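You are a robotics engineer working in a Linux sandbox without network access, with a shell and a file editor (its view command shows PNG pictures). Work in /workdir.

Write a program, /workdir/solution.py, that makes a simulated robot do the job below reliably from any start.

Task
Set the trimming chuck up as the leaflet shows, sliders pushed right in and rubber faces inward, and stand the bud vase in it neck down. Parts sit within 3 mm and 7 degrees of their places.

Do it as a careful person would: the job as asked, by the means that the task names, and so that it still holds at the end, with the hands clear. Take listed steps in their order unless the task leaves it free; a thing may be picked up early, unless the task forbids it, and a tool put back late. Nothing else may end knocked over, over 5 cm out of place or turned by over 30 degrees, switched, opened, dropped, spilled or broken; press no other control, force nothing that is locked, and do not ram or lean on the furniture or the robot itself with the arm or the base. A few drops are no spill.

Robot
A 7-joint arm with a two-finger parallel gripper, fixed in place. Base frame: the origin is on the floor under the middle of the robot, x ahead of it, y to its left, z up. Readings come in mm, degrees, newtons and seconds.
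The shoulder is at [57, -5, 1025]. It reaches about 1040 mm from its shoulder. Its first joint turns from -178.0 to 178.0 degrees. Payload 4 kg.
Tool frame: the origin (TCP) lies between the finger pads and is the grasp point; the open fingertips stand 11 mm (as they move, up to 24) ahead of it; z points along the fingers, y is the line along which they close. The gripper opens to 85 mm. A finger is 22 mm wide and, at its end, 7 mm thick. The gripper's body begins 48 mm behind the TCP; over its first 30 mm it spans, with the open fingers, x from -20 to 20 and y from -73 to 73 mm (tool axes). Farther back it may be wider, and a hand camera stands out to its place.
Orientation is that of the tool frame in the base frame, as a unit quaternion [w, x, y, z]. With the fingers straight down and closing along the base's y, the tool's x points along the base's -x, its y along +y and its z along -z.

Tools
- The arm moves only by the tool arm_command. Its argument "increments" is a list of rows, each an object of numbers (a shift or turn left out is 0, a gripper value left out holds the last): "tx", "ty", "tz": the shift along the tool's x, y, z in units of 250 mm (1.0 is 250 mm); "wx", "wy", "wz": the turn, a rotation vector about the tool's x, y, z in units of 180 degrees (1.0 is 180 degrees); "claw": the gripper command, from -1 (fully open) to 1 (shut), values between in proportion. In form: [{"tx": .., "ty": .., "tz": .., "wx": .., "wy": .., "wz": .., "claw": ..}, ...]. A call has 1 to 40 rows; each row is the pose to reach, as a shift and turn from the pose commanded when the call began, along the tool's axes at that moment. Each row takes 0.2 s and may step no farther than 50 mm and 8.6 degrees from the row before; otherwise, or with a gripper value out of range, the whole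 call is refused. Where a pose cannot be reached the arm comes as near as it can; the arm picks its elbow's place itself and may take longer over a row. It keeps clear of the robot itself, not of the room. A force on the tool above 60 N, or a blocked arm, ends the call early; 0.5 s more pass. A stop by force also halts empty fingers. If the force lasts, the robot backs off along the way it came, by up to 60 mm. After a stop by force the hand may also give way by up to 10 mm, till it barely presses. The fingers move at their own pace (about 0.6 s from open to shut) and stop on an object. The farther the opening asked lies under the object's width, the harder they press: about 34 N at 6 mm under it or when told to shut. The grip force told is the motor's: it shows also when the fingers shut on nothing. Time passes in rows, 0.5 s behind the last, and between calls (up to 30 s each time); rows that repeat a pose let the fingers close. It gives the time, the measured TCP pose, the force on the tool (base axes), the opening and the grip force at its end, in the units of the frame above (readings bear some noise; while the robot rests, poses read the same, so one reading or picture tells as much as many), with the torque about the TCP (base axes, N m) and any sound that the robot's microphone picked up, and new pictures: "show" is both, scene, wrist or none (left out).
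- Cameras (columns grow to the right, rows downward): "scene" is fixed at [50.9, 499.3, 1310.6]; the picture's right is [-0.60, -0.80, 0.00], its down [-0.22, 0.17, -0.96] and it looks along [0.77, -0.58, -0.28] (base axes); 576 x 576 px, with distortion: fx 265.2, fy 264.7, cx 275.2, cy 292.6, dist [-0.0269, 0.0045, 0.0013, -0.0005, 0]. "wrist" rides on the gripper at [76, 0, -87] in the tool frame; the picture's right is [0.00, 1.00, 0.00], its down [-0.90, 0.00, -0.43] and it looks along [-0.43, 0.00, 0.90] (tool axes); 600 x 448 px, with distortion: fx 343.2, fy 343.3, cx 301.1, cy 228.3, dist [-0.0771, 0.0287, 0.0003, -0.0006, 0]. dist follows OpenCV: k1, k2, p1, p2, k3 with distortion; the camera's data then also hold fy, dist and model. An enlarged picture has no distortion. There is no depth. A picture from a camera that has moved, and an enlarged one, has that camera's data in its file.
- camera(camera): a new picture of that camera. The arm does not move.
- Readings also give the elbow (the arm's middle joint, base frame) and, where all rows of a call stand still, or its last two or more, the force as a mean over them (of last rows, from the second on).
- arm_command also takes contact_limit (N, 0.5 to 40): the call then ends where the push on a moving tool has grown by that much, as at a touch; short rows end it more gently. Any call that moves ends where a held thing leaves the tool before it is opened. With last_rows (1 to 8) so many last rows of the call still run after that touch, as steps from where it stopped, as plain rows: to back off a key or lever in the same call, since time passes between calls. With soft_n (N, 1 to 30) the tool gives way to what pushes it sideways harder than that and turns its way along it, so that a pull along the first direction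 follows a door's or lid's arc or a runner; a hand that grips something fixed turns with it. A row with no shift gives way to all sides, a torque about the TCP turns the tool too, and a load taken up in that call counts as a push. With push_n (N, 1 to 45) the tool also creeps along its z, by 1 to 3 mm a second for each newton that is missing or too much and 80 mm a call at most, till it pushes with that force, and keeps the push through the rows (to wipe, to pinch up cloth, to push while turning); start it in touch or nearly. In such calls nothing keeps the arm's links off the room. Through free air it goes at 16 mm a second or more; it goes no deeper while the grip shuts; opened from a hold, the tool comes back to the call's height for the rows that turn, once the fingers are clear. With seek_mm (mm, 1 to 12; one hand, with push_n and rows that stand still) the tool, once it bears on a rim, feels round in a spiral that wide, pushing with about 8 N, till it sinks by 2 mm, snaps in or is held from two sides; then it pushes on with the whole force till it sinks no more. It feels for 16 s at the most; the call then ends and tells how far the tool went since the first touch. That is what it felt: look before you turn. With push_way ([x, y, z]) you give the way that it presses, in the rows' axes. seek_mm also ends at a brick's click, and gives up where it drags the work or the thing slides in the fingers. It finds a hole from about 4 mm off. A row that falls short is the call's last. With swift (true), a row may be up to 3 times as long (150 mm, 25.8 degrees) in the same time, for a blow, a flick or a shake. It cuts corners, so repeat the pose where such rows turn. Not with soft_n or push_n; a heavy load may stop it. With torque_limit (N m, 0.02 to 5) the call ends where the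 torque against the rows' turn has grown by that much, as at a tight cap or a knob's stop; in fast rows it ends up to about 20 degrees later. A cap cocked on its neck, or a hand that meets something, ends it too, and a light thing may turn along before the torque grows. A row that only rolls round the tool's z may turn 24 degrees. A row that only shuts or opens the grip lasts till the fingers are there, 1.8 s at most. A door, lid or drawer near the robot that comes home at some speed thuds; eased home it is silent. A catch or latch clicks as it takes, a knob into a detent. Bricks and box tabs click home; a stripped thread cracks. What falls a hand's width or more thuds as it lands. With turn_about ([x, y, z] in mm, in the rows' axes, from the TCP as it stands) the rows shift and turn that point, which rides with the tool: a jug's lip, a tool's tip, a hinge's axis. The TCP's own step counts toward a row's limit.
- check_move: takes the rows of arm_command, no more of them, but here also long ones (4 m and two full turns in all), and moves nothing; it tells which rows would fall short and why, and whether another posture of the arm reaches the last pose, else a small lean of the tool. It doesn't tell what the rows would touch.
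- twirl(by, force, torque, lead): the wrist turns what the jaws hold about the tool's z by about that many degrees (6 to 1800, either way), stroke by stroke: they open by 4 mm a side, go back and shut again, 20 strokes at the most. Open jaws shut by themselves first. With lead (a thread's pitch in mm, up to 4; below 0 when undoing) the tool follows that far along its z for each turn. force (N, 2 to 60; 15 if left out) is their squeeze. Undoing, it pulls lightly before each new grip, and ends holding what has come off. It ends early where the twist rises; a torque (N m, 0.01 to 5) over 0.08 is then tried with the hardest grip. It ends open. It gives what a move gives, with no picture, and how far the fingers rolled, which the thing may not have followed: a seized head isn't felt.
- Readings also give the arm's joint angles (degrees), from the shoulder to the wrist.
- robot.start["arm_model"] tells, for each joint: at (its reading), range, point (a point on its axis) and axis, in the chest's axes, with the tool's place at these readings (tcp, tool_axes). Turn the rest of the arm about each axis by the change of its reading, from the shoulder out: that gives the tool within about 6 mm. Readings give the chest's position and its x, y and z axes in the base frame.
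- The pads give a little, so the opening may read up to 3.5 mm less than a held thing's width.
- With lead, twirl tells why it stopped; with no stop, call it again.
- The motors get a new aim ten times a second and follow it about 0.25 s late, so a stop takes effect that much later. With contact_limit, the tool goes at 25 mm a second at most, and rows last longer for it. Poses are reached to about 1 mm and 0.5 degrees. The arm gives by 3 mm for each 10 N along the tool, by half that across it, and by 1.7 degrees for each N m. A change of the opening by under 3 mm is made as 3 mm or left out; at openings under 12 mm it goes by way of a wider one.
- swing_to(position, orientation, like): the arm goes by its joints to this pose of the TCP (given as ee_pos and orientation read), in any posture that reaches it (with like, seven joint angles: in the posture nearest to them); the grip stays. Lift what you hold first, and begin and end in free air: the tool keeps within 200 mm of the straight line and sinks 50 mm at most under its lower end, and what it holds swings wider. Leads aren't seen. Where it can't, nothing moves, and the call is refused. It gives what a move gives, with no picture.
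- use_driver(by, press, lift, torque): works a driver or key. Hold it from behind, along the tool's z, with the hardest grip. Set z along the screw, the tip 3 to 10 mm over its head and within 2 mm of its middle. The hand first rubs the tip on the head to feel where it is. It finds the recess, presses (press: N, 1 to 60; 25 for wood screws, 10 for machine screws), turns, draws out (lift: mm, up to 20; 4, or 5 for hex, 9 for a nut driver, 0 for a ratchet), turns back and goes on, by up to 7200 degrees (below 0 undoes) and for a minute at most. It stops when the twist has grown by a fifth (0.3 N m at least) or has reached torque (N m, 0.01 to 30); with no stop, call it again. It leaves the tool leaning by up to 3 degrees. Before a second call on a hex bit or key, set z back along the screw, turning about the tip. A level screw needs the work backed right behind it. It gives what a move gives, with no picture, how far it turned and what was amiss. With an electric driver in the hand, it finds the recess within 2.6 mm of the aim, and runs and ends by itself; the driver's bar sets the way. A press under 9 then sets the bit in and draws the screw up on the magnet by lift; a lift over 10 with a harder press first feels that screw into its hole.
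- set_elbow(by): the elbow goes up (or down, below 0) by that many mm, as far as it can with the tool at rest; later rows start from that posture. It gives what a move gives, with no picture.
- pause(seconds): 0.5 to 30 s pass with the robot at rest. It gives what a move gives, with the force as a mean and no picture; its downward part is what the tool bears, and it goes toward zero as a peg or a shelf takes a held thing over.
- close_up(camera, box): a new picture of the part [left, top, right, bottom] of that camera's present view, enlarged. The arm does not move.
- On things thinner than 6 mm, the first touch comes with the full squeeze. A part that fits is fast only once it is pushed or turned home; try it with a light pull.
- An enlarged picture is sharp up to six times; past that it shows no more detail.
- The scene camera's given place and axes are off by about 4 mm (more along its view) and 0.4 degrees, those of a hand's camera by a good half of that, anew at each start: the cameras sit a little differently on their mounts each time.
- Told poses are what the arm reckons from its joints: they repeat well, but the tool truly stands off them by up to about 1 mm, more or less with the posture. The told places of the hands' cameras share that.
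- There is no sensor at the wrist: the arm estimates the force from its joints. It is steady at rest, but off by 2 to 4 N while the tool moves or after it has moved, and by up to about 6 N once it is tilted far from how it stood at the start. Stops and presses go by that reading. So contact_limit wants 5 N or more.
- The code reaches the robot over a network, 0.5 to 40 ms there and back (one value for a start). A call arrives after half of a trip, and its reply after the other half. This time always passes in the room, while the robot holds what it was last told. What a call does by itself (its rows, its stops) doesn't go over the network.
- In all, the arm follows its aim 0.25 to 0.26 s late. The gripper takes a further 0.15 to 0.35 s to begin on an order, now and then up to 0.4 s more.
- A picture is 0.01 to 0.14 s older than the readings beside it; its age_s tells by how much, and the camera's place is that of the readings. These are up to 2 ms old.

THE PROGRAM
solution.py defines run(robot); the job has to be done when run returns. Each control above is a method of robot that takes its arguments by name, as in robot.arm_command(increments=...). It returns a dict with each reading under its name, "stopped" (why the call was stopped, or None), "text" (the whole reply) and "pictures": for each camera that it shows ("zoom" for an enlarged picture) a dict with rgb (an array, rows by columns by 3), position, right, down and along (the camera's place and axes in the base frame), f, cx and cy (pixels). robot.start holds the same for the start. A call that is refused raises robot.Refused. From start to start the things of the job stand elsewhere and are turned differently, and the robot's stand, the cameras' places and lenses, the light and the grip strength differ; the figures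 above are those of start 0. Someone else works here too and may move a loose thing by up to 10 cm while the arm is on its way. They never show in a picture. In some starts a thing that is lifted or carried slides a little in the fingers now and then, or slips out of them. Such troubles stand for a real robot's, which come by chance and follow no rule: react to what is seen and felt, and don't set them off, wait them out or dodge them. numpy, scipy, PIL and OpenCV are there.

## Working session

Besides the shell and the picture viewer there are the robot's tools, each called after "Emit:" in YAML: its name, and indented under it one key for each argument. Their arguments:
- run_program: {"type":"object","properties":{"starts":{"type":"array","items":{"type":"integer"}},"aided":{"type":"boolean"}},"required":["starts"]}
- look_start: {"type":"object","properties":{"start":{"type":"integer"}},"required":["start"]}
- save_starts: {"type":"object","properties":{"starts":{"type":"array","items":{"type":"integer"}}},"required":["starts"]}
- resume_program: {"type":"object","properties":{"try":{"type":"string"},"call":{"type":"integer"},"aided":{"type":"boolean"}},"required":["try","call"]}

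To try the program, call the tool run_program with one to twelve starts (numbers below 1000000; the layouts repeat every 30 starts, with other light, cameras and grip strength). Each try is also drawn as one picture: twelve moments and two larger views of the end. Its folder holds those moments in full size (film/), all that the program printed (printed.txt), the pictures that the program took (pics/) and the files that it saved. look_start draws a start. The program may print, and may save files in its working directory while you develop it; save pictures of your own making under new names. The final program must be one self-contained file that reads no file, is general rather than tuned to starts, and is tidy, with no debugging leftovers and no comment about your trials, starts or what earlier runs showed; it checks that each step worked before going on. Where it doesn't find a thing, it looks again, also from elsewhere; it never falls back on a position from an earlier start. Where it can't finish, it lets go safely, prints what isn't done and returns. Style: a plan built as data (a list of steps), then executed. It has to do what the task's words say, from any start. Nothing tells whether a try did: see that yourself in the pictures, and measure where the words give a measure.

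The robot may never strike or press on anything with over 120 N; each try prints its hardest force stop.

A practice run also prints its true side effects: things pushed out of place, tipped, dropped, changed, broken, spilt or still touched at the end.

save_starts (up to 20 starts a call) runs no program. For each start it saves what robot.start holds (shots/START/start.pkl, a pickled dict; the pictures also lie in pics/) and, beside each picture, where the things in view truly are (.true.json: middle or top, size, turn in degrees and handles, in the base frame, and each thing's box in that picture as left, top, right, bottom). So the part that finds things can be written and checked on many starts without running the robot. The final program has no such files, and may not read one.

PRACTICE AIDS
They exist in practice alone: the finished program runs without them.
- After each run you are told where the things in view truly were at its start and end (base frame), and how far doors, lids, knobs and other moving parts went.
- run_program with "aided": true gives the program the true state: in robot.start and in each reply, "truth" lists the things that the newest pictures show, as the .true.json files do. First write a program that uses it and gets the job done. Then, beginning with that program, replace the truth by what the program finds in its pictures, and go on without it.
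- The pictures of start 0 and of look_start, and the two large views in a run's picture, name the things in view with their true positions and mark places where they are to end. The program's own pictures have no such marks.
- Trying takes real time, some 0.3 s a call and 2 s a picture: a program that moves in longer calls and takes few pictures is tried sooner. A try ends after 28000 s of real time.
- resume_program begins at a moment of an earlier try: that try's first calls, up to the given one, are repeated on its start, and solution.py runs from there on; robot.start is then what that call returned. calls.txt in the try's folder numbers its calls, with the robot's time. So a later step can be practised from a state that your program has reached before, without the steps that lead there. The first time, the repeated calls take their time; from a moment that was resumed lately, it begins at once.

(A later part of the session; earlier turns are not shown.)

View /workdir/runs/048_start244/film.png

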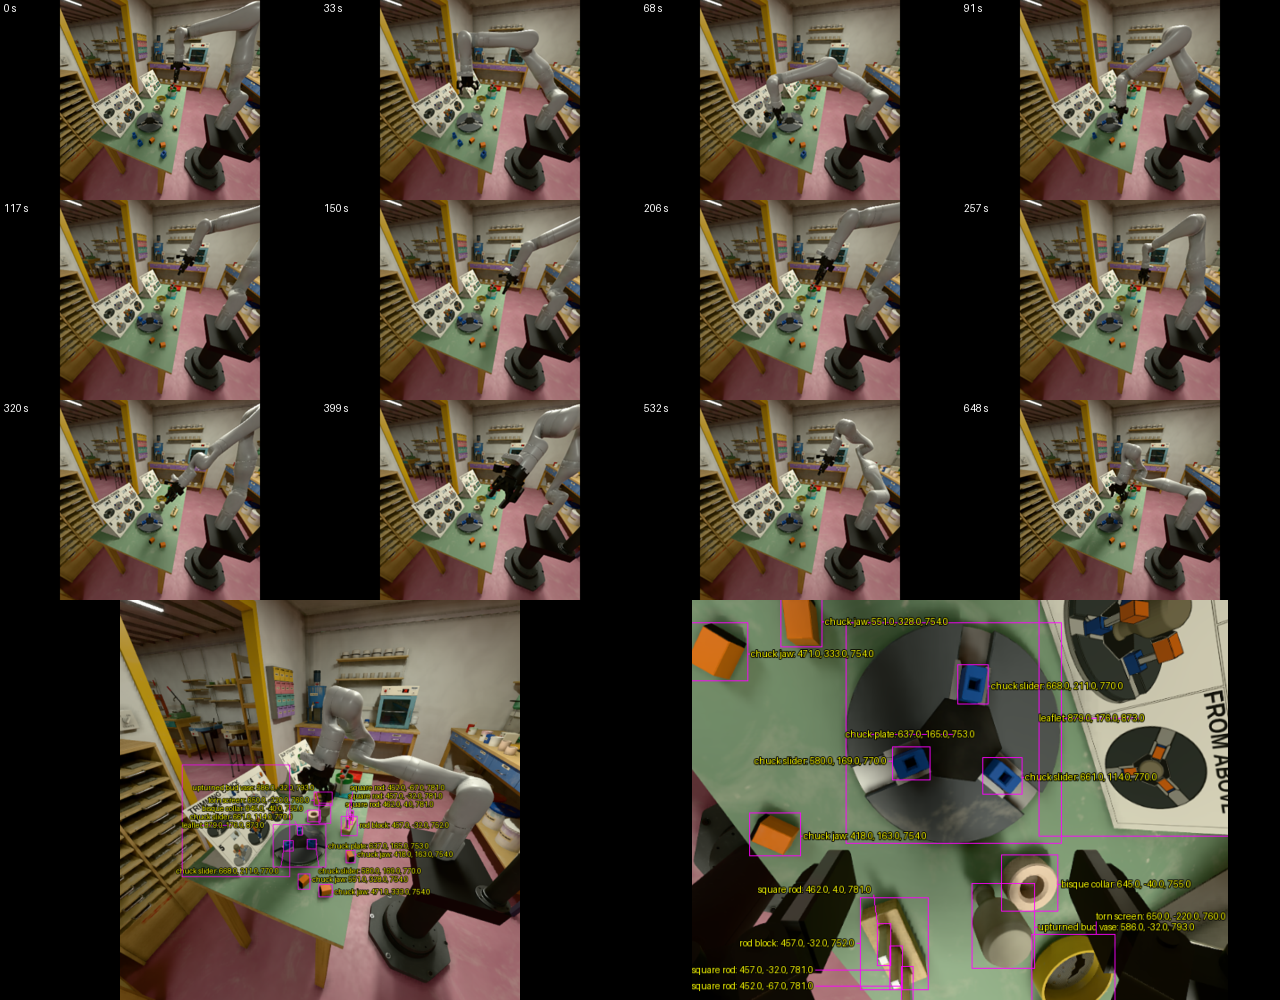

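```bash
cd /workdir; ls runs | tail -5; ls runs/048 2>/dev/null | head; cat dev/src/7_arm.py
```

```text
048_start249
048_start250
048_start251
048_start252
048_start253
# ------------------------------------------------------------------------------------------ arm

class Arm:
    """The robot's controls in terms of poses. aim is the commanded pose, pose the measured one."""

    def __init__(self, robot):
        self.robot = robot
        self.note(robot.start)
        self.aim = self.pose
        self.camera = Camera(inv(self.pose) @ picture_pose(robot.start['pictures']['wrist']))

    def note(self, reply):
        w, x, y, z = reply['orientation']
        self.pose = frame(Rotation.from_quat([x, y, z, w]).as_matrix(), reply['ee_pos'])
        self.gap, self.joints = reply['finger_gap'], reply['joint angles']
        return reply

    def send(self, poses, **options):
        steps = [inv(self.aim) @ pose for pose in poses]
        rows = [dict(zip(('tx', 'ty', 'tz', 'wx', 'wy', 'wz'), np.r_[s[:3, 3] / 250, rotvec(s) / 180].tolist()))
                for s in steps]
        reply = self.note(self.robot.arm_command(increments=rows, **options))
        stop = reply['stopped'] or ('a pose is out of reach' if 'out of reach' in reply['text'] else None)
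        if stop and 'as much as was asked' not in stop:
            self.aim = self.pose
            raise Trouble(stop)
        return stop

    def follow(self, poses):
        """Runs through the poses in free air."""
        poses = [row for a, b in zip([self.aim] + poses, poses) for row in between(a, b, 45, 8)]
        for first in range(0, len(poses), 40):
            part = poses[first:first + 40]
            self.send(part)
            slip, twisted = self.pose[:3, 3] - part[-1][:3, 3], rotvec(inv(part[-1]) @ self.pose)
            self.aim = (shift(*slip * (1 if norm(slip) > 2 else 0.25)) @ part[-1]
                        @ spin(twisted * (1 if norm(twisted) > 1.5 else 0.1)))

    def go(self, pose):
        self.follow(between(self.aim, pose) + [pose])

    def feel(self, way, force):
        """Shifts the hand till it meets that much force; tells whether it did."""
        start, way = self.aim, np.asarray(way, float)
        count = int(norm(way) / 40) + 1
        touched = self.send([shift(*way * (k + 1) / count) @ start for k in range(count)], contact_limit=force)
        share = np.clip((self.pose[:3, 3] - start[:3, 3]) @ way / (way @ way), 0, 1) if touched else 1
        self.aim = shift(*way * share) @ start
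        return bool(touched)

    def wipe(self, way, force):
        """Shifts the hand slowly while it presses down with that force."""
        count = int(norm(way) / 4) + 1
        self.send([shift(*way * (k + 1) / count) @ self.aim for k in range(count)],
                  push_n=force, push_way=(-self.aim[2, :3]).tolist())
        self.aim = self.pose

    def swing(self, pose, posture):
        x, y, z, w = Rotation.from_matrix(pose[:3, :3]).as_quat().tolist()
        self.note(self.robot.swing_to(position=pose[:3, 3].tolist(), orientation=[w, x, y, z], like=posture))
        self.aim = pose

    def keep_elbow_up(self, in_the_open):
        """The elbow drifts sideways as the hand turns; with the upper arm upright only a swing mends that."""
        _, lift, swivel, *rest = self.joints
        if abs(swivel) > 25 and abs(lift) < 15 and in_the_open:
            self.swing(self.aim, [float(heading(wrist_of(self.aim))), lift, 0, *rest])
        elif abs(swivel) > 25:
            self.note(self.robot.set_elbow(by=200))

    def grip(self, gap):
        self.note(self.robot.arm_command(increments=[{'claw': float(np.clip(1 - gap / 42.5, -1, 1))}]))

    def picture(self):
        return View(self.robot.camera(camera='wrist')['pictures']['wrist'], self.pose, self.gap, self.camera)

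    def close_up(self, points):
        """An enlarged picture of the part of the view that holds these points."""
        lens = self.robot.start['pictures']['wrist']
        size = np.array(lens['rgb'].shape[1::-1], float)
        seen = apply(inv(self.pose @ self.camera.mount @ self.camera.offset), points)
        pixels = seen[:, :2] / np.maximum(seen[:, 2:], 1.0) * lens['f'] + (lens['cx'], lens['cy'])
        low, high = np.clip([pixels.min(0), pixels.max(0)], 0, size)
        half = size / 2 * np.clip(((high - low + 12) / size).max(), 1 / 6, 0.98)
        middle = np.clip((low + high) / 2, half, size - half)
        window = np.r_[middle - half, middle + half].round().astype(int).tolist()
        reply = self.robot.close_up(camera='wrist', box=window)
        return View(reply['pictures']['zoom'], self.pose, self.gap, self.camera)
```

```bash
cd /workdir; cat dev/src/8_job.py
```

```text
# ------------------------------------------------------------------------------------------ job

SURVEY_HEIGHT = 1120.0
ELBOW_UP = [0, 20, 0, 70, 0, 90, 0]
# Bearing, distance and pitch of the hand for pictures of the whole bench.
SURVEY = [(-14, 470, 20), (-14, 540, 35), (12, 540, 35), (12, 470, 20), (38, 470, 20), (38, 540, 35)]
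WIDER_SURVEY = [(62, 540, 35), (62, 470, 20), (25, 600, 42), (0, 600, 42), (0, 420, 8), (-38, 470, 20), (-38, 540, 35)]
# Yaw and lean of the hand for pictures of one thing.
PLATE_VIEWS, PART_VIEWS, BLOCK_VIEWS = [(0, 35), (90, 0), (0, -15), (-90, 0)], [(0, 40), (90, 0), (-90, 0)], [(0, 30)]
NUDGES = [(0, 0), (0, 0), (0, 0.9), (0, -0.9), (1.4, 0), (-1.4, 0), (0, 1.8), (0, -1.8)]
PARTS = {SLIDER: 3, ROD: 3, JAW: 3, VASE: 1}
# How far a part in its place may be shifted and turned; a jaw sags inward on its rod.
PLAY = {SLIDER: (3, 0.5, 0.3, 0.2, 0.3, 1), ROD: (0.3, 0.3, 0.3, 0.7, 0.7, 1), JAW: (1.5, 1.5, 0.3, 0.7, 0.5, 1),
        VASE: (2, 2, 0.5, 0.5, 0.5, 0.01)}
JAW_SAG = turn(y=-4.5)
VASE_OFF = 0.8      # how far from the plate's middle the vase may be left
# The least score for a fallen part; the vase has few edges, so that other things mimic it more easily.
CREDIBLE = {SLIDER: 0.57, ROD: 0.57, JAW: 0.57, VASE: 0.68}
# How far a held part may be shifted and turned between the pads.
OFF_CENTRE, SLID, SWUNG = (1.5, 1.5, 0.05, 0.1, 0.1, 0.2), (0.2, 1, 4, 0.1, 0.1, 0.2), (0.2, 1, 4, 0.1, 1, 0.2)
CHUCK = np.vstack([PLATE.corners, box(-60, 60, -60, 60, 0, 115)])


class Job:
    """What is known of the bench, and the actions on it."""

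    def __init__(self, robot):
        self.arm = Arm(robot)
        self.plate = self.block = self.level = self.ground = self.bare = self.top = None
        self.region = np.zeros(GRID_SIZE[::-1], bool)
        self.earlier = []       # views of the bench before the first rod is moved
        self.loose = []         # parts that lie about
        self.fitted = {}        # (shape, slot): pose on the plate, in the plate's frame
        self.held = None        # the part in the fingers, with its pose in the tool frame
        self.grasp = None       # how it was meant to be held
        self.width = 0          # and how wide it is there
        self.failed = []        # hand poses at which a grip or a fitting was begun and not finished

    # what is where

    def on_plate(self, shape, pose):
        return Thing(shape, self.plate.pose @ pose)

    def assembly(self):
        return [self.on_plate(shape, pose) for (shape, _), pose in self.fitted.items()]

    def things(self, without=None):
        known = [self.plate] + [self.block] * (self.block is not None) + self.assembly() + self.loose
        return [thing for thing in known
                if without is None or thing.shape is not without.shape or norm(thing.middle - without.middle) > 1]

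    def space(self, without=None):
        return Space(self.ground, self.things(without), self.failed)

    def strays(self):
        """The loose parts that lie on the plate or lean on it, the highest first."""
        strays = [thing for thing in self.loose if norm((thing.middle - self.plate.middle)[:2]) < PLATE_RADIUS + 10]
        return sorted(strays, key=lambda thing: -thing.summit[2])

    def doubtful(self, thing):
        """Whether a grip has failed where this part is seen."""
        return any(norm((thing.middle - pose[:3, 3])[:2]) < 30 for pose in self.failed)

    def carried(self):
        return Thing(self.held.shape, self.arm.pose @ self.held.pose)

    def in_place(self, shape, slot):
        return (shape, slot) in self.fitted and seated(shape, slot, self.fitted[shape, slot])

    def place_for(self, shape, slot):
        """Where to lower a part: a slider into its slot's mouth, a jaw onto its rod as that leans."""
        if shape is SLIDER:
            return seat(SLIDER, slot) @ shift(SLOT_MOUTH - SLOT_HOME)
        if shape is JAW:
            off = apply(self.fitted[ROD, slot], (0, 0, 70)) - apply(seat(ROD, slot), (0, 0, 70))
            return shift(*off[:2]) @ seat(JAW, slot)
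        return seat(shape, slot)

    # moving

    def travel(self, goal):
        if self.ground is None:
            return self.arm.follow([within_reach(pose) for pose in between(self.arm.aim, goal) + [goal]])
        load = np.zeros((0, 3))
        if self.held:
            load = apply(self.held.pose, np.vstack([self.held.shape.corners, self.held.shape.points[::4]]))
        else:
            self.arm.keep_elbow_up(self.arm.aim[2, 3] > self.level + 200)
        self.arm.follow(self.space().route(self.arm.aim, goal, self.arm.gap, load))
        self.check_hold()

    def rise(self, height):
        self.arm.follow([within_reach(pose) for pose in between(self.arm.aim, shift(z=height) @ self.arm.aim, 30)])

    def check_hold(self):
        if self.held and self.arm.gap < self.width - 4:
            raise Trouble(f'the {self.held.shape.name} is no longer in the fingers')

    # looking

    def sweep(self, stations):
        views = []
        for bearing, distance, pitch in stations:
            self.travel(turn(z=bearing) @ shift(distance, 0, SURVEY_HEIGHT) @ DOWN @ turn(y=pitch))
            views.append(self.arm.picture())
        return views

    def views_of(self, points, stations):
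        """Enlarged pictures of these points from several sides."""
        views, middle, space = [], (points.min(0) + points.max(0)) / 2, self.space()
        for yaw, lean in stations:
            leans = sorted(range(-20, 60, 5), key=lambda other: abs(other - lean))
            poses = (looking_at(middle, 330, yaw, other) for other in leans)
            pose = next((pose for pose in poses if space.site_cost(pose, 70, 0) < np.inf), None)
            if pose is not None:
                self.travel(pose)
                views.append(self.arm.close_up(points))
        return views

    def map_obstacles(self, views, close=()):
        """Notes the heights of what is not part of the job, and the region where parts may lie."""
        self.bare, self.top = table_top(views, self.plate)
        leaflets = leaflet_heights(views, self.level, self.top, [thing for thing in self.loose if thing.shape is VASE])
        others = other_heights(views, close, self.level, self.top, self.things())
        self.ground = np.float32(self.level) + np.where(leaflets > 0, leaflets, others)
        self.region |= self.top & (leaflets == 0) & (norm(CELL_PLACES - self.plate.middle[:2], axis=2) < 480)

    def survey(self):
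        """Finds the plate, what is on it, the loose parts and the obstacles."""
        known = self.plate
        self.arm.grip(85)
        views = self.sweep(SURVEY)
        if known is None:
            self.arm.camera.balance(views)
        levels = range(660, 821, 10) if known is None else [self.level]
        plate = find_plate(views, levels)
        if plate is None:
            views += self.sweep(WIDER_SURVEY)
            plate = find_plate(views, levels)
        if plate is None:
            raise Trouble('the chuck plate is not in sight')
        outward = plate.middle - SHOULDER if known is None else known.pose[:3, 0]
        turned = [plate.pose @ like for like in PLATE.likes]
        self.plate = Thing(PLATE, max(turned, key=lambda pose: pose[:3, 0] @ outward))
        self.level = self.plate.pose[2, 3]
        self.map_obstacles(views)
        close = self.views_of(apply(self.plate.pose, CHUCK), PLATE_VIEWS)
        for _ in range(3 if known is None else 0):
            self.plate = calibrate(views + close, self.plate)
            self.level = self.plate.pose[2, 3]
        self.inspect(close)
        if not self.gather(views, close, 0.65):
            views += self.sweep(WIDER_SURVEY)
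            self.gather(views, close)
        self.map_obstacles(views, close)
        trace('survey', self.level, *self.things())

    def gather(self, views, close, least=0.0):
        """Finds the loose parts, fallen ones with at least that score; tells whether all that are needed were found."""
        self.loose, self.block = [], None
        self.map_obstacles(views)

        def missing(shape):
            return max(0, PARTS[shape] - sum(thing.shape is shape for thing in self.things()))

        self.block = next(iter(find_standing(views, BLOCK, 1, self.level, self.region, self.things())), None)
        if self.block and missing(ROD):
            near = self.views_of(apply(self.block.pose, box(-65, 65, -30, 30, 0, 80)), BLOCK_VIEWS) or views
            self.block = refine(near, self.block, (3, 1.5))
            rods = [Thing(ROD, self.block.pose @ hole) for hole in BLOCK_HOLES]
            trace('rods', np.array([10 * support(near, ROD, rod.pose, [self.block]) for rod in rods]))
            self.loose = [rod for rod in rods if support(near, ROD, rod.pose, [self.block]) > 0.6]
        for shape in filter(missing, (SLIDER, JAW, VASE)):
            standing = find_standing(views, shape, missing(shape), self.level, self.region, self.things())
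            self.loose += [thing for thing in standing if not self.doubtful(thing)]
        for view in views + close:
            view.compare(self.earlier, self.level + PLATE_TOP)
        for shape in filter(missing, (VASE, JAW, SLIDER, ROD)):
            for thing in self.find_fallen(views, close, shape, missing(shape), max(least, CREDIBLE[shape])):
                pose = inv(self.plate.pose) @ thing.pose
                slot = next((slot for slot in range(PARTS[shape]) if seated(shape, slot, pose)), None)
                if slot is None:
                    self.loose.append(thing)
                else:
                    self.fitted[shape, slot] = seat(shape, slot)
        return not any(map(missing, PARTS))

    def find_fallen(self, views, close, shape, count, least):
        """Up to count parts that have come to lie in any way; the views taken to check them are added to close."""
        others, scored, wide = self.things(), [], views + close[:len(PLATE_VIEWS)]
        for guesses in guess_fallen(wide, shape, count + 3, self.plate, self.region, others):
            points = np.vstack([apply(guess.pose, shape.corners) for guess, _ in guesses])
            near = self.views_of(np.vstack([points - 25, points + 25]), PART_VIEWS)
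            close += near
            score, thing = closest_fit(near or views, guesses, others)
            trace('closer', len(near), score, thing)
            if all(norm(thing.middle - other.middle) > 9 for other in others if other.shape is shape):
                scored.append((score, thing))
            if len(distinct(scored, count, 0.78)) == count:
                break
        return distinct(scored, count, least)

    def measure(self, views, shape, slot):
        """Fits a part to its place, a slider anywhere along its slot; gives a score and its pose on the plate."""
        pose, others = seat(shape, slot) @ (JAW_SAG if shape is JAW else np.eye(4)), [self.plate] + self.assembly()
        others += [self.on_plate(SLIDER, seat(SLIDER, slot))] * (shape is ROD)
        ignored = screens(views, others)
        if shape is SLIDER:
            pose = max((pose @ shift(x) for x in range(0, 56, 2)),
                       key=lambda pose: overlap(views, self.on_plate(SLIDER_HEAD, pose), ignored))
        thing = self.on_plate(shape, pose)
        thing = refine(views, thing, (2.5, 1.5, 1), others, PLAY[shape], thing.pose)
        if shape is SLIDER:
            ignored = [screen | (view.cover([thing]) > view.cover([Thing(SLIDER_HEAD, thing.pose)]))
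                       for view, screen in zip(views, ignored)]
        return likeness(views, thing, others, ignored), inv(self.plate.pose) @ thing.pose

    def inspect(self, views):
        """Finds out, from the top down, which parts are on the plate."""
        self.plate, expected, self.fitted = refine(views, self.plate, (4, 2, 1), self.assembly()), self.fitted, {}
        for shape, slot in [(VASE, 0)] + list(product((JAW, ROD, SLIDER), range(3))):
            score, pose = self.measure(views, shape, slot)
            trace('inspect', shape.name, slot, score, apply(inv(seat(shape, slot)) @ pose, shape.middle) - shape.middle, rotvec(inv(seat(shape, slot)) @ pose)) if score > 0.35 else 0
            if score > (0.48 if (shape, slot) in expected else 0.62):
                self.fitted[shape, slot] = pose
            elif (JAW, slot) in self.fitted:
                self.fitted[shape, slot] = seat(shape, slot)

    def look_again(self, thing):
        """A close look at a part before it is taken; gives its fitted pose, and the part the right way up."""
        shape, others = thing.shape, [o for o in self.things(thing) if norm(o.middle - thing.middle) < 150]
        in_block = shape is ROD and self.block and thing.upright and norm(thing.middle - self.block.middle) < 60
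        around = (apply(self.block.pose, BLOCK.corners) if in_block
                  else thing.middle + box(*(-1, 1) * 3) * (shape.radius * 0.6 + 8))
        views = [self.arm.close_up(np.vstack([around, apply(thing.pose, shape.corners)]))]
        if in_block:
            block = refine(views, self.block, (5, 3, 1.5, 1), [o for o in self.loose if o.shape is ROD])
            thing = Thing(ROD, block.pose @ inv(self.block.pose) @ thing.pose)
            thing = refine(views, thing, (1, 0.7), [block], (0.3, 0.3, 0.01, 0.01, 0.01, 0.5))
            score = min(support(views, ROD, thing.pose, [block]), support(views, BLOCK, block.pose, [thing]))
        else:
            thing = refine(views, thing, (4, 2, 1, 0.7), others, (5, 5, 0.3, 0.05, 0.05, 10))
            score = max(likeness(views, thing, others), support(views, shape, thing.pose, others) - 0.15)
        trace('look', score, thing)
        if score < 0.55:
            raise Trouble(f'the {shape.name} does not lie as it was seen')
        return thing.pose, right_way_up(views, thing, others)

    def look_at_hold(self, lifted=True):
        """Finds how the part sits in the fingers: off to a side when just gripped, maybe slid down once lifted."""
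        start, tool = self.carried(), self.arm.pose
        views = [self.arm.close_up(np.vstack([apply(shift(z=up) @ start.pose, start.shape.corners) for up in (3, -8)]))]
        level = np.cross(tool[:3, 1], (0, 0, 1))
        level /= norm(level)
        pivot = frame(np.c_[level, tool[:3, 1], np.cross(level, tool[:3, 1])], apply(tool, (0, 0, 12)))

        def best_hold(spread, tilts=(0,)):
            moves = [shift(*start.middle - (0, 0, down)) @ spin(tilt * tool[:3, 1]) @ shift(*-start.middle)
                     for down, tilt in product(range(0, 16 if lifted else 1, 3), tilts)]
            fits = [refine(views, Thing(start.shape, move @ start.pose), (3, 1.5, 0.7), (), spread, pivot)
                    for move in moves]
            scores = [support(views, fit.shape, fit.pose) - 0.01 * norm(fit.middle - start.middle) for fit in fits]
            return max(scores), fits[np.argmax(scores)]

        score, best = best_hold(SWUNG if lifted else OFF_CENTRE)
< truncated lines 266-317 >
...n picks]) + own
        direct = onward = self.placing_costs(space, goal, grasps)
        parks, sites = [], np.zeros((0, len(grasps)))
        for bearable, more in zip((6, 13, 20, 20), self.parks(space, shape, shape.rests)):
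            if (taking + onward).min() < bearable:
                break
            parks += more
            sites = np.vstack([sites, [space.sites(park, grasps, PICK_HOVER)[0] for park in more]])
            for _ in range(3):
                parking = sites + (sites + own + onward).min(1, keepdims=True) + 2
                onward = np.minimum(direct, parking.min(0))
        if (taking + onward).min() == np.inf:
            return self.way_out(parts)
        part, grasp = np.unravel_index((taking + onward).argmin(), taking.shape)
        park = parks[parking[:, grasp].argmin()] if onward[grasp] < direct[grasp] else None
        trace('choose', parts[part].middle, 'cost', taking[part, grasp], onward[grasp], 'width', grasps[grasp].width, 'lean', np.degrees(np.arccos(np.clip(-grasps[grasp].pose[2, 2], -1, 1))), park and park.middle)
        return Move(Thing(shape, picks[part][1][grasp]), grasps[grasp], park is None, park)

    def way_out(self, parts):
        """Any grip by which a hemmed-in part can be brought into the open; None if there is none."""
        best = np.inf, None
        for part in parts:
            space = self.space(part)
            options = [*product([part.pose], rough_grasps(part)),
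                       *product([part.pose @ like for like in part.shape.likes], grasps_of(part.shape))]
            for pose, grasp in options:
                cost = grasp.cost + space.site_cost(pose @ grasp.pose, grasp.width, PICK_HOVER)
                if cost < best[0]:
                    best = cost, Move(Thing(part.shape, pose), grasp, False)
        trace('way out', best[0], best[1] and best[1].grasp.width, best[1] and best[1].grasp.cost)
        return best[1] if best[0] < 7 else None

    def pose_for(self, goals, hover):
        """Of the goals for the held part, and their like poses, the one that suits the hand best."""
        space, grasp = self.space(), self.grasp
        options = [(goal.pose @ like, 2.0 * (not goal.upright)) for goal in goals for like in goal.shape.likes]
        for room in (FINGER_ROOM, 0, -20):
            costs = [cost + space.site_cost(pose @ grasp.pose, grasp.width, hover, room)
                     + 0.002 * apart(pose @ grasp.pose, self.arm.aim)[1] for pose, cost in options]
            if min(costs) < np.inf:
                return options[np.argmin(costs)][0]
        raise Trouble(f'the {self.held.shape.name} cannot be set down with this grip')

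    # handling

    def take(self, thing, grasp):
        """Grips a part, after a close look at it."""
        arm, shape = self.arm, thing.shape
        self.failed.append(thing.pose @ grasp.pose)
        arm.grip(grasp.width + OPENING)
        self.travel(shift(z=PICK_HOVER) @ thing.pose @ grasp.pose)
        pose, seen = self.look_again(thing)
        hand = pose @ grasp.pose
        grasp = Grasp(inv(seen.pose) @ hand, grasp.width, grasp.cost)
        arm.go(shift(z=PICK_HOVER - 10) @ hand)
        for _ in range(2):
            if arm.aim[2, 3] > hand[2, 3] + 1:
                arm.feel((0, 0, hand[2, 3] - arm.aim[2, 3]), 7)
        if arm.aim[2, 3] > hand[2, 3] + 3:
            raise Trouble(f'the fingers met something on their way to the {shape.name}')
        arm.grip(0)
        trace('gripped', arm.gap, arm.pose[:3, 3] - hand[:3, 3])
        if not min(shape.holds[0][1], grasp.width) - 3.5 < arm.gap < grasp.width + 3.5:
            raise Trouble(f'the fingers missed the {shape.name}')
        self.failed.pop()
        self.loose = [other for other in self.loose if other in self.things(thing)]
        slip = (hand[:3, 3] - arm.pose[:3, 3]) @ hand[:3, :3] * (1, 0, 1)
        self.held, self.grasp, self.width = Thing(shape, shift(*slip) @ inv(grasp.pose)), grasp, round(arm.gap)

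    def lower(self, pose):
        """Lowers the held part to a pose, till it bears; tells whether it has gone in far enough to be let go."""
        shape, hand = self.held.shape, pose @ inv(self.held.pose)
        self.arm.go(shift(z=self.arm.aim[2, 3] - hand[2, 3] - 4) @ hand)
        touched = self.arm.feel((0, 0, hand[2, 3] - 14 - self.arm.aim[2, 3]), 7)
        self.check_hold()
        trace('lowered', touched, self.arm.pose[:3, 3] - hand[:3, 3])
        if not touched:
            raise Trouble(f'the {shape.name} meets nothing at its place')
        return -7 < self.arm.pose[2, 3] - hand[2, 3] < (10 if shape in (ROD, JAW) else 7)

    def let_go(self):
        self.arm.grip(self.width + OPENING)
        self.held = None
        self.rise(PICK_HOVER)

    def set_aside(self, park=None):
        """Sets the held part down on the table: so that it lies still if the grip allows, else as it is turned."""
        shape, space = self.held.shape, self.space()
        try:
            pose = self.pose_for([park] if park else next(self.parks(space, shape, shape.rests)), PICK_HOVER)
        except Trouble:
            as_held = shape.laid(frame(self.carried().pose[:3, :3]))
            pose = self.pose_for(next(self.parks(space, shape, [as_held])), PICK_HOVER)
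        self.travel(shift(z=PLACE_HOVER) @ pose @ inv(self.held.pose))
        if not self.arm.feel((0, 0, -PLACE_HOVER - 20), 7):
            raise Trouble(f'the {shape.name} does not bear on the table')
        self.loose.append(Thing(shape, pose))
        self.let_go()

    def lift(self, parts, move):
        """Takes up a part as chosen; where no grip was found, draws one of the parts into the open instead."""
        if move is None:
            self.drag_out(parts)
            raise Trouble(f'a {parts[0].shape.name} was hemmed in and had to be drawn out')
        self.take(move.thing, move.grasp)
        if move.direct:
            self.look_at_hold(lifted=False)
        self.rise(LIFT)
        self.check_hold()

    def fetch(self, shape, place):
        """Takes a part so that it can go to a place on the plate; one that has strayed onto the plate goes first."""
        parts = ([part for part in self.strays() if part.shape is shape][:1]
                 or [part for part in self.loose if part.shape is shape])
        if not parts:
            raise Trouble(f'no loose {shape.name} is in sight')
        for _ in range(5):
            move = self.choose(parts, self.on_plate(shape, place))
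            self.lift(parts, move)
            if move.direct:
                return
            self.set_aside(move.park)
            parts = self.loose[-1:]
        raise Trouble(f'no good grip on the {shape.name} was found')

    def clear_plate(self, needed):
        """Takes away what has strayed onto the plate and is not the part needed next."""
        strays = self.strays()[:1]
        if strays and strays[0].shape is not needed:
            self.lift(strays, self.way_out(strays))
            self.set_aside()
            raise Trouble(f'a {strays[0].shape.name} was in the way on the plate')

    def insert(self, place):
        """Lowers the held part to a place on the plate, looking anew whenever it sticks."""
        shape = self.held.shape
        hover = shift(z=VASE_HOVER if shape is VASE else PLACE_HOVER)
        like = inv(self.plate.pose @ place) @ self.pose_for([self.on_plate(shape, place)], hover[2, 3])
        self.failed.append(self.plate.pose @ place @ like @ inv(self.held.pose))
        self.travel(hover @ self.failed[-1])
        for nudge in NUDGES:
            for _ in range(3):
                self.look_at_plate()
                self.look_at_hold()
                above = hover @ self.plate.pose @ place @ like @ inv(self.held.pose)
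                if max(apart(above, self.arm.aim)) < 5:
                    break
                self.arm.go(above)
            if self.lower(self.plate.pose @ place @ shift(*nudge) @ like):
                self.failed.pop()
                return
            self.rise(above[2, 3] - self.arm.aim[2, 3])
        raise Trouble(f'the {shape.name} does not go into its place')

    def push_home(self, slot):
        """Pushes the held slider along its slot till it meets the hub."""
        home = self.plate.pose @ seat(SLIDER, slot)
        outward = home[:3, 0]

        def way_left():
            return (self.carried().middle - home[:3, 3]) @ outward

        for easing in ((0, 0, 1.0), (3, 0.7, 0.5), (3, -1.4, 0.5), (3, 0.7, -1.5)):
            self.arm.go(shift(*home[:3, :3] @ easing) @ self.arm.aim)
            self.arm.feel(-outward * (way_left() + 6), 8)
            trace('pushed', way_left())
            if way_left() < 3:
                break
        strained = (self.arm.pose[:3, 3] - self.arm.aim[:3, 3]) @ outward
        self.arm.go(shift(*outward * (strained - 1)) @ self.arm.aim)

    def shove(self, slot):
        """Pushes a slider that is already in its slot right in, with the shut fingers."""
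        slider, space = self.on_plate(SLIDER, self.fitted[SLIDER, slot]), self.space()
        way = self.on_plate(SLIDER, seat(SLIDER, slot)).middle - slider.middle
        hands = [slider.pose @ pose for pose in shoves()]
        costs = [space.site_cost(hand, 0, PICK_HOVER) + strain(shift(*way) @ hand) for hand in hands]
        if min(costs) == np.inf:
            raise Trouble('the slider cannot be reached in its slot')
        trace('shove', min(costs), way)
        self.arm.grip(0)
        self.travel(shift(z=PICK_HOVER) @ hands[np.argmin(costs)])
        if self.arm.feel((0, 0, -PICK_HOVER), 7):
            raise Trouble('the fingers met something on their way behind the slider')
        self.arm.feel(-slider.pose[:3, 0] * (norm(way) + 28), 8)
        self.arm.go(shift(*slider.pose[:3, 0] * 8) @ self.arm.aim)
        self.rise(PICK_HOVER)

    def drag_out(self, parts):
        """Draws one of some hemmed-in parts into the open, with the shut fingertips pressed lightly on its top."""
        _, hand, way = min((self.space(part).drag(part, self.top) for part in parts), key=lambda drag: drag[0])
        if hand is None:
            raise Trouble(f'the {parts[0].shape.name} cannot be reached')
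        trace('drag', way, hand[:3, 2])
        self.arm.grip(0)
        self.travel(shift(z=PLACE_HOVER) @ hand)
        if self.arm.feel((0, 0, -PLACE_HOVER - 4), 5):
            self.arm.wipe(way, 6)

    def free_hand(self):
        """Sets down what is still held, and lifts the hand clear."""
        arm = self.arm
        if self.plate is None:
            self.rise(SURVEY_HEIGHT - arm.aim[2, 3])
            return arm.swing(shift(480, 0, SURVEY_HEIGHT) @ DOWN, ELBOW_UP)
        if self.held and arm.gap < self.width - 4:
            self.held = None
        if not self.held and arm.gap > 3:
            arm.grip(arm.gap + 8)
        self.rise(np.clip(self.level + 240 - arm.aim[2, 3], 0, PICK_HOVER))
        if self.held:
            self.set_aside()

    # the steps

    def slide_in(self, shape, slot):
        """Lowers a slider into its slot's mouth and pushes it right in."""
        if (shape, slot) in self.fitted:
            return self.shove(slot)
        self.fetch(shape, self.place_for(shape, slot))
        self.insert(self.place_for(shape, slot))
        self.push_home(slot)
        self.let_go()

    def stand_rod(self, shape, slot):
        """Stands a rod in its slider; pictures taken beforehand help to find it, should it fall."""
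        if not self.earlier:
            self.arm.grip(85)
            self.earlier = self.sweep(SURVEY) + self.views_of(apply(self.plate.pose, CHUCK), PLATE_VIEWS)
        self.set_on(shape, slot)

    def set_on(self, shape, slot):
        """Lowers a part into its place from above; one that sits there badly is taken off first."""
        if (shape, slot) in self.fitted:
            self.loose.append(self.on_plate(shape, self.fitted.pop((shape, slot))))
        self.fetch(shape, self.place_for(shape, slot))
        self.insert(self.place_for(shape, slot))
        self.let_go()

    def stand_vase(self, shape, slot):
        """Stands the vase between the jaws; since they lean on it, it is set right till it stands in the middle."""
        self.set_on(shape, slot)
        for _ in range(2):
            self.confirm(shape, slot)
            off = (self.plate.middle - self.on_plate(shape, self.fitted[shape, slot]).middle) * (1, 1, 0)
            if norm(off) < VASE_OFF:
                return
            vase = self.on_plate(shape, self.fitted.pop((shape, slot)))
            self.take(Thing(shape, self.pose_for([vase], PICK_HOVER)), self.grasp)
            self.arm.follow([shift(z=3) @ self.arm.aim, shift(z=3) @ shift(*off) @ self.arm.aim])
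            self.arm.feel((0, 0, -8), 7)
            self.let_go()


# ----------------------------------------------------------------------------------------- plan

class Step(NamedTuple):
    words: str
    action: Callable
    part: Shape
    slot: int


PLAN = [
    *(Step(f'push slider {slot + 1} right in', Job.slide_in, SLIDER, slot) for slot in range(3)),
    *(Step(f'stand a rod in slider {slot + 1}', Job.stand_rod, ROD, slot) for slot in range(3)),
    *(Step(f'put a jaw on rod {slot + 1}, rubber face inward', Job.set_on, JAW, slot) for slot in range(3)),
    Step('stand the vase neck down between the jaws', Job.stand_vase, VASE, 0),
]
ROUNDS = 30         # each trouble starts a new round, with a new look at the whole bench
TRIES = 9           # so many troubles at one step end the job
# A fit that breaks down on a poor picture counts as a trouble too.
SETBACKS = (Trouble, ValueError, LookupError, StopIteration, cv2.error)


def pending(job):
    return [step for step in PLAN if not job.in_place(step.part, step.slot)]


def work(job):
    """Looks at the bench, does the steps that are open, checking each, and looks at the result."""
    job.free_hand()
    job.survey()
    for step in pending(job):
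        trace('STEP', step.words)
        job.clear_plate(step.part)
        step.action(job, step.part, step.slot)
        job.confirm(step.part, step.slot)
    job.arm.grip(85)
    job.inspect(job.views_of(apply(job.plate.pose, CHUCK), PLATE_VIEWS))
    if pending(job):
        raise Trouble('not all parts are seen in their places')


def run(robot):
    job, stuck_at = Job(robot), []
    for _ in range(ROUNDS):
        try:
            work(job)
            print('Done: the chuck is set up and the vase stands in it.')
            return
        except (*SETBACKS, robot.Refused) as trouble:
            print(f'Trouble: {trouble}.')
            trace('TROUBLE', type(trouble).__name__, trouble)
        stuck_at.append(pending(job)[:1])
        if stuck_at.count(stuck_at[-1]) == TRIES:
            break
    try:
        job.free_hand()
    except (*SETBACKS, robot.Refused) as trouble:
        print(f'The hand could not be freed: {trouble}.')
    print('Not done:', '; '.join(step.words for step in pending(job)) or 'the last check')
```

```bash
cd /workdir; sed -n 260,320p dev/src/8_job.py; cat dev/src/5_reach.py
```

```text
            fits = [refine(views, Thing(start.shape, move @ start.pose), (3, 1.5, 0.7), (), spread, pivot)
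                    for move in moves]
            scores = [support(views, fit.shape, fit.pose) - 0.01 * norm(fit.middle - start.middle) for fit in fits]
            return max(scores), fits[np.argmax(scores)]

        score, best = best_hold(SWUNG if lifted else OFF_CENTRE)
        if lifted and apart(best.pose, start.pose)[1] < 1.5:      # a tilt too small to be sure of counts as none
            score, best = best_hold(SLID)
        trace('hold' if lifted else 'ref', score, (best.middle - start.middle) @ pivot[:3, :3], rotvec(inv(tool) @ best.pose @ inv(self.held.pose))[1], best)
        self.held = Thing(start.shape, inv(tool) @ best.pose)
        if score < 0.45 or (lifted and start.shape is JAW and best_hold(SWUNG, (-11, 11))[0] > score + 0.12):
            raise Trouble(f'the {start.shape.name} does not sit well in the fingers')

    def look_at_plate(self):
        """Measures the plate from where the hand is; gives the picture."""
        others = self.assembly() + ([self.carried()] if self.held else [])
        views = [self.arm.close_up(apply(self.plate.pose, CHUCK))]
        plate = Thing(PLATE, shift(z=self.level - self.plate.pose[2, 3]) @ self.plate.pose)
        plate = refine(views, plate, (4, 2, 1), others, (5, 5, 0.3, 0.01, 0.01, 3))
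        score = support(views, PLATE, plate.pose, others)
        trace('plate', score, plate.middle - self.plate.middle, rotvec(inv(self.plate.pose) @ plate.pose)[2])
        if score < 0.5:
            raise Trouble('the plate is not where it was seen')
        self.plate = plate
        return views

    def confirm(self, shape, slot):
        """Checks that the part just let go is in its place: from here, and if in doubt from all sides."""
        self.fitted.pop((shape, slot), None)
        score, pose = self.measure(self.look_at_plate(), shape, slot)
        trace('confirm', slot, score, apply(inv(seat(shape, slot)) @ pose, shape.middle) - shape.middle, rotvec(inv(seat(shape, slot)) @ pose), self.on_plate(shape, pose))
        if score > 0.62 and seated(shape, slot, pose):
            self.fitted[shape, slot] = pose
        else:
            self.inspect(self.views_of(apply(self.plate.pose, CHUCK), PLATE_VIEWS))
        if not self.in_place(shape, slot):
            raise Trouble(f'the {shape.name} is not seen in its place')

    # choosing

    def parks(self, space, shape, rests):
        """For one free patch of the table after another, the poses in which a part may be set down there."""
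        for spot in space.parking(shape, self.bare, self.level, self.plate.middle):
            yield [Thing(shape, spot @ yaw @ rest) for rest in rests for yaw in yaws(12)]

    def placing_costs(self, space, goal, grasps):
        costs = space.sites(goal, grasps, VASE_HOVER if goal.shape is VASE else PLACE_HOVER)[0]
        if goal.shape is SLIDER:
            home = Thing(SLIDER, goal.pose @ shift(SLOT_HOME - SLOT_MOUTH))
            costs = np.maximum(costs, space.sites(home, grasps, PLACE_HOVER)[0])
        return costs

    def choose(self, parts, goal):
        """The best way to bring one of these parts to the goal, if need be by way of the table."""
        shape, grasps, space = goal.shape, grasps_of(goal.shape), self.space(parts[0] if len(parts) == 1 else None)
        own = np.array([grasp.cost for grasp in grasps])
        picks = [self.space(part).sites(part, grasps, PICK_HOVER) for part in parts]
        taking = np.array([costs for costs, _ in picks]) + own
        direct = onward = self.placing_costs(space, goal, grasps)
        parks, sites = [], np.zeros((0, len(grasps)))
        for bearable, more in zip((6, 13, 20, 20), self.parks(space, shape, shape.rests)):
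# ---------------------------------------------------------------------------------------- reach

SHOULDER = np.array([60.0, 0.0, 1025.0])
UPPER_ARM, FOREARM, HAND_LENGTH, STRETCH = 420.8, 314.3, 309.5, 718.0
DOWN = turn(x=180)


def wrist_of(pose):
    """The wrist's place, seen from the shoulder."""
    return pose[:3, 3] - HAND_LENGTH * pose[:3, 2] - SHOULDER


def lean_and_yaw(pose):
    """Splits a hand pose into a lean off the vertical and a yaw that is within the last joint's range."""
    fingers = pose[:3, 2]
    axis = np.array([fingers[1], -fingers[0], 0.0])
    lean = axis / max(norm(axis), 1e-9) * np.degrees(np.arctan2(norm(axis), -fingers[2]))
    bearing = heading(wrist_of(pose))
    return lean, bearing + wrap(heading((spin(-lean) @ pose)[:3, 0]) - bearing)


def strain(pose):
    """How awkward a hand pose is for the arm with its elbow up; infinite where it cannot be taken."""
    wrist, fingers = wrist_of(pose), pose[:3, 2]
    span, level = norm(wrist), norm(wrist[:2])
    if span > STRETCH or level < 230 or fingers[2] > 0.05:
        return np.inf
    outward = np.r_[wrist[:2] / level, 0]
    slope = np.arctan2(wrist[2], level) - np.arccos((span ** 2 + FOREARM ** 2 - UPPER_ARM ** 2) / (2 * span * FOREARM))
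    forearm = np.cos(slope) * outward + (0, 0, np.sin(slope))
    under = np.sin(slope) * outward - (0, 0, np.cos(slope))
    bend = np.degrees(np.arccos(np.clip(forearm @ fingers, -1, 1)))
    roll = abs(lean_and_yaw(pose)[1] - heading(wrist))
    if not 14 < bend < 110 or fingers @ under < 0.05 or roll > 176:
        return np.inf
    return max(0, span - 700) / 25 + max(0, 28 - bend) / 12 + max(0, roll - 90) / 70


def within_reach(pose):
    """The pose, drawn level towards the shoulder as far as the arm's length demands."""
    wrist = wrist_of(pose)
    level = np.sqrt(max((STRETCH + 3) ** 2 - wrist[2] ** 2, 1.0))
    return shift(*wrist[:2] * min(0.0, level / norm(wrist[:2]) - 1)) @ pose


def at_height(pose, height):
    return shift(z=height - pose[2, 3]) @ pose


def between(a, b, step=40.0, angle_step=7.5):
    """The rows that lead from pose a straight to pose b."""
    (lean_a, yaw_a), (lean_b, yaw_b) = lean_and_yaw(a), lean_and_yaw(b)
    way, lean, yaw = b[:3, 3] - a[:3, 3], lean_b - lean_a, yaw_b - yaw_a
    count = int(np.ceil(max(1, norm(way) / step, (norm(lean) + abs(yaw)) / angle_step)))
    return [shift(*a[:3, 3] + u * way) @ spin(lean_a + u * lean) @ turn(z=yaw_a + u * yaw) @ DOWN
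            for u in np.arange(1, count + 1) / count]


def looking_at(point, distance, yaw, lean):
    """A hand pose whose camera sees the point ahead of the fingers; yaw and lean count from the arm's plane."""
    camera, sight = np.array([76.0, 0, -87]), np.array([-0.24, 0, 0.97])
    rotation = turn(z=heading(point - SHOULDER)) @ turn(y=-lean) @ turn(z=yaw) @ DOWN
    return shift(*point - apply(rotation, camera + distance * sight)) @ rotation
```

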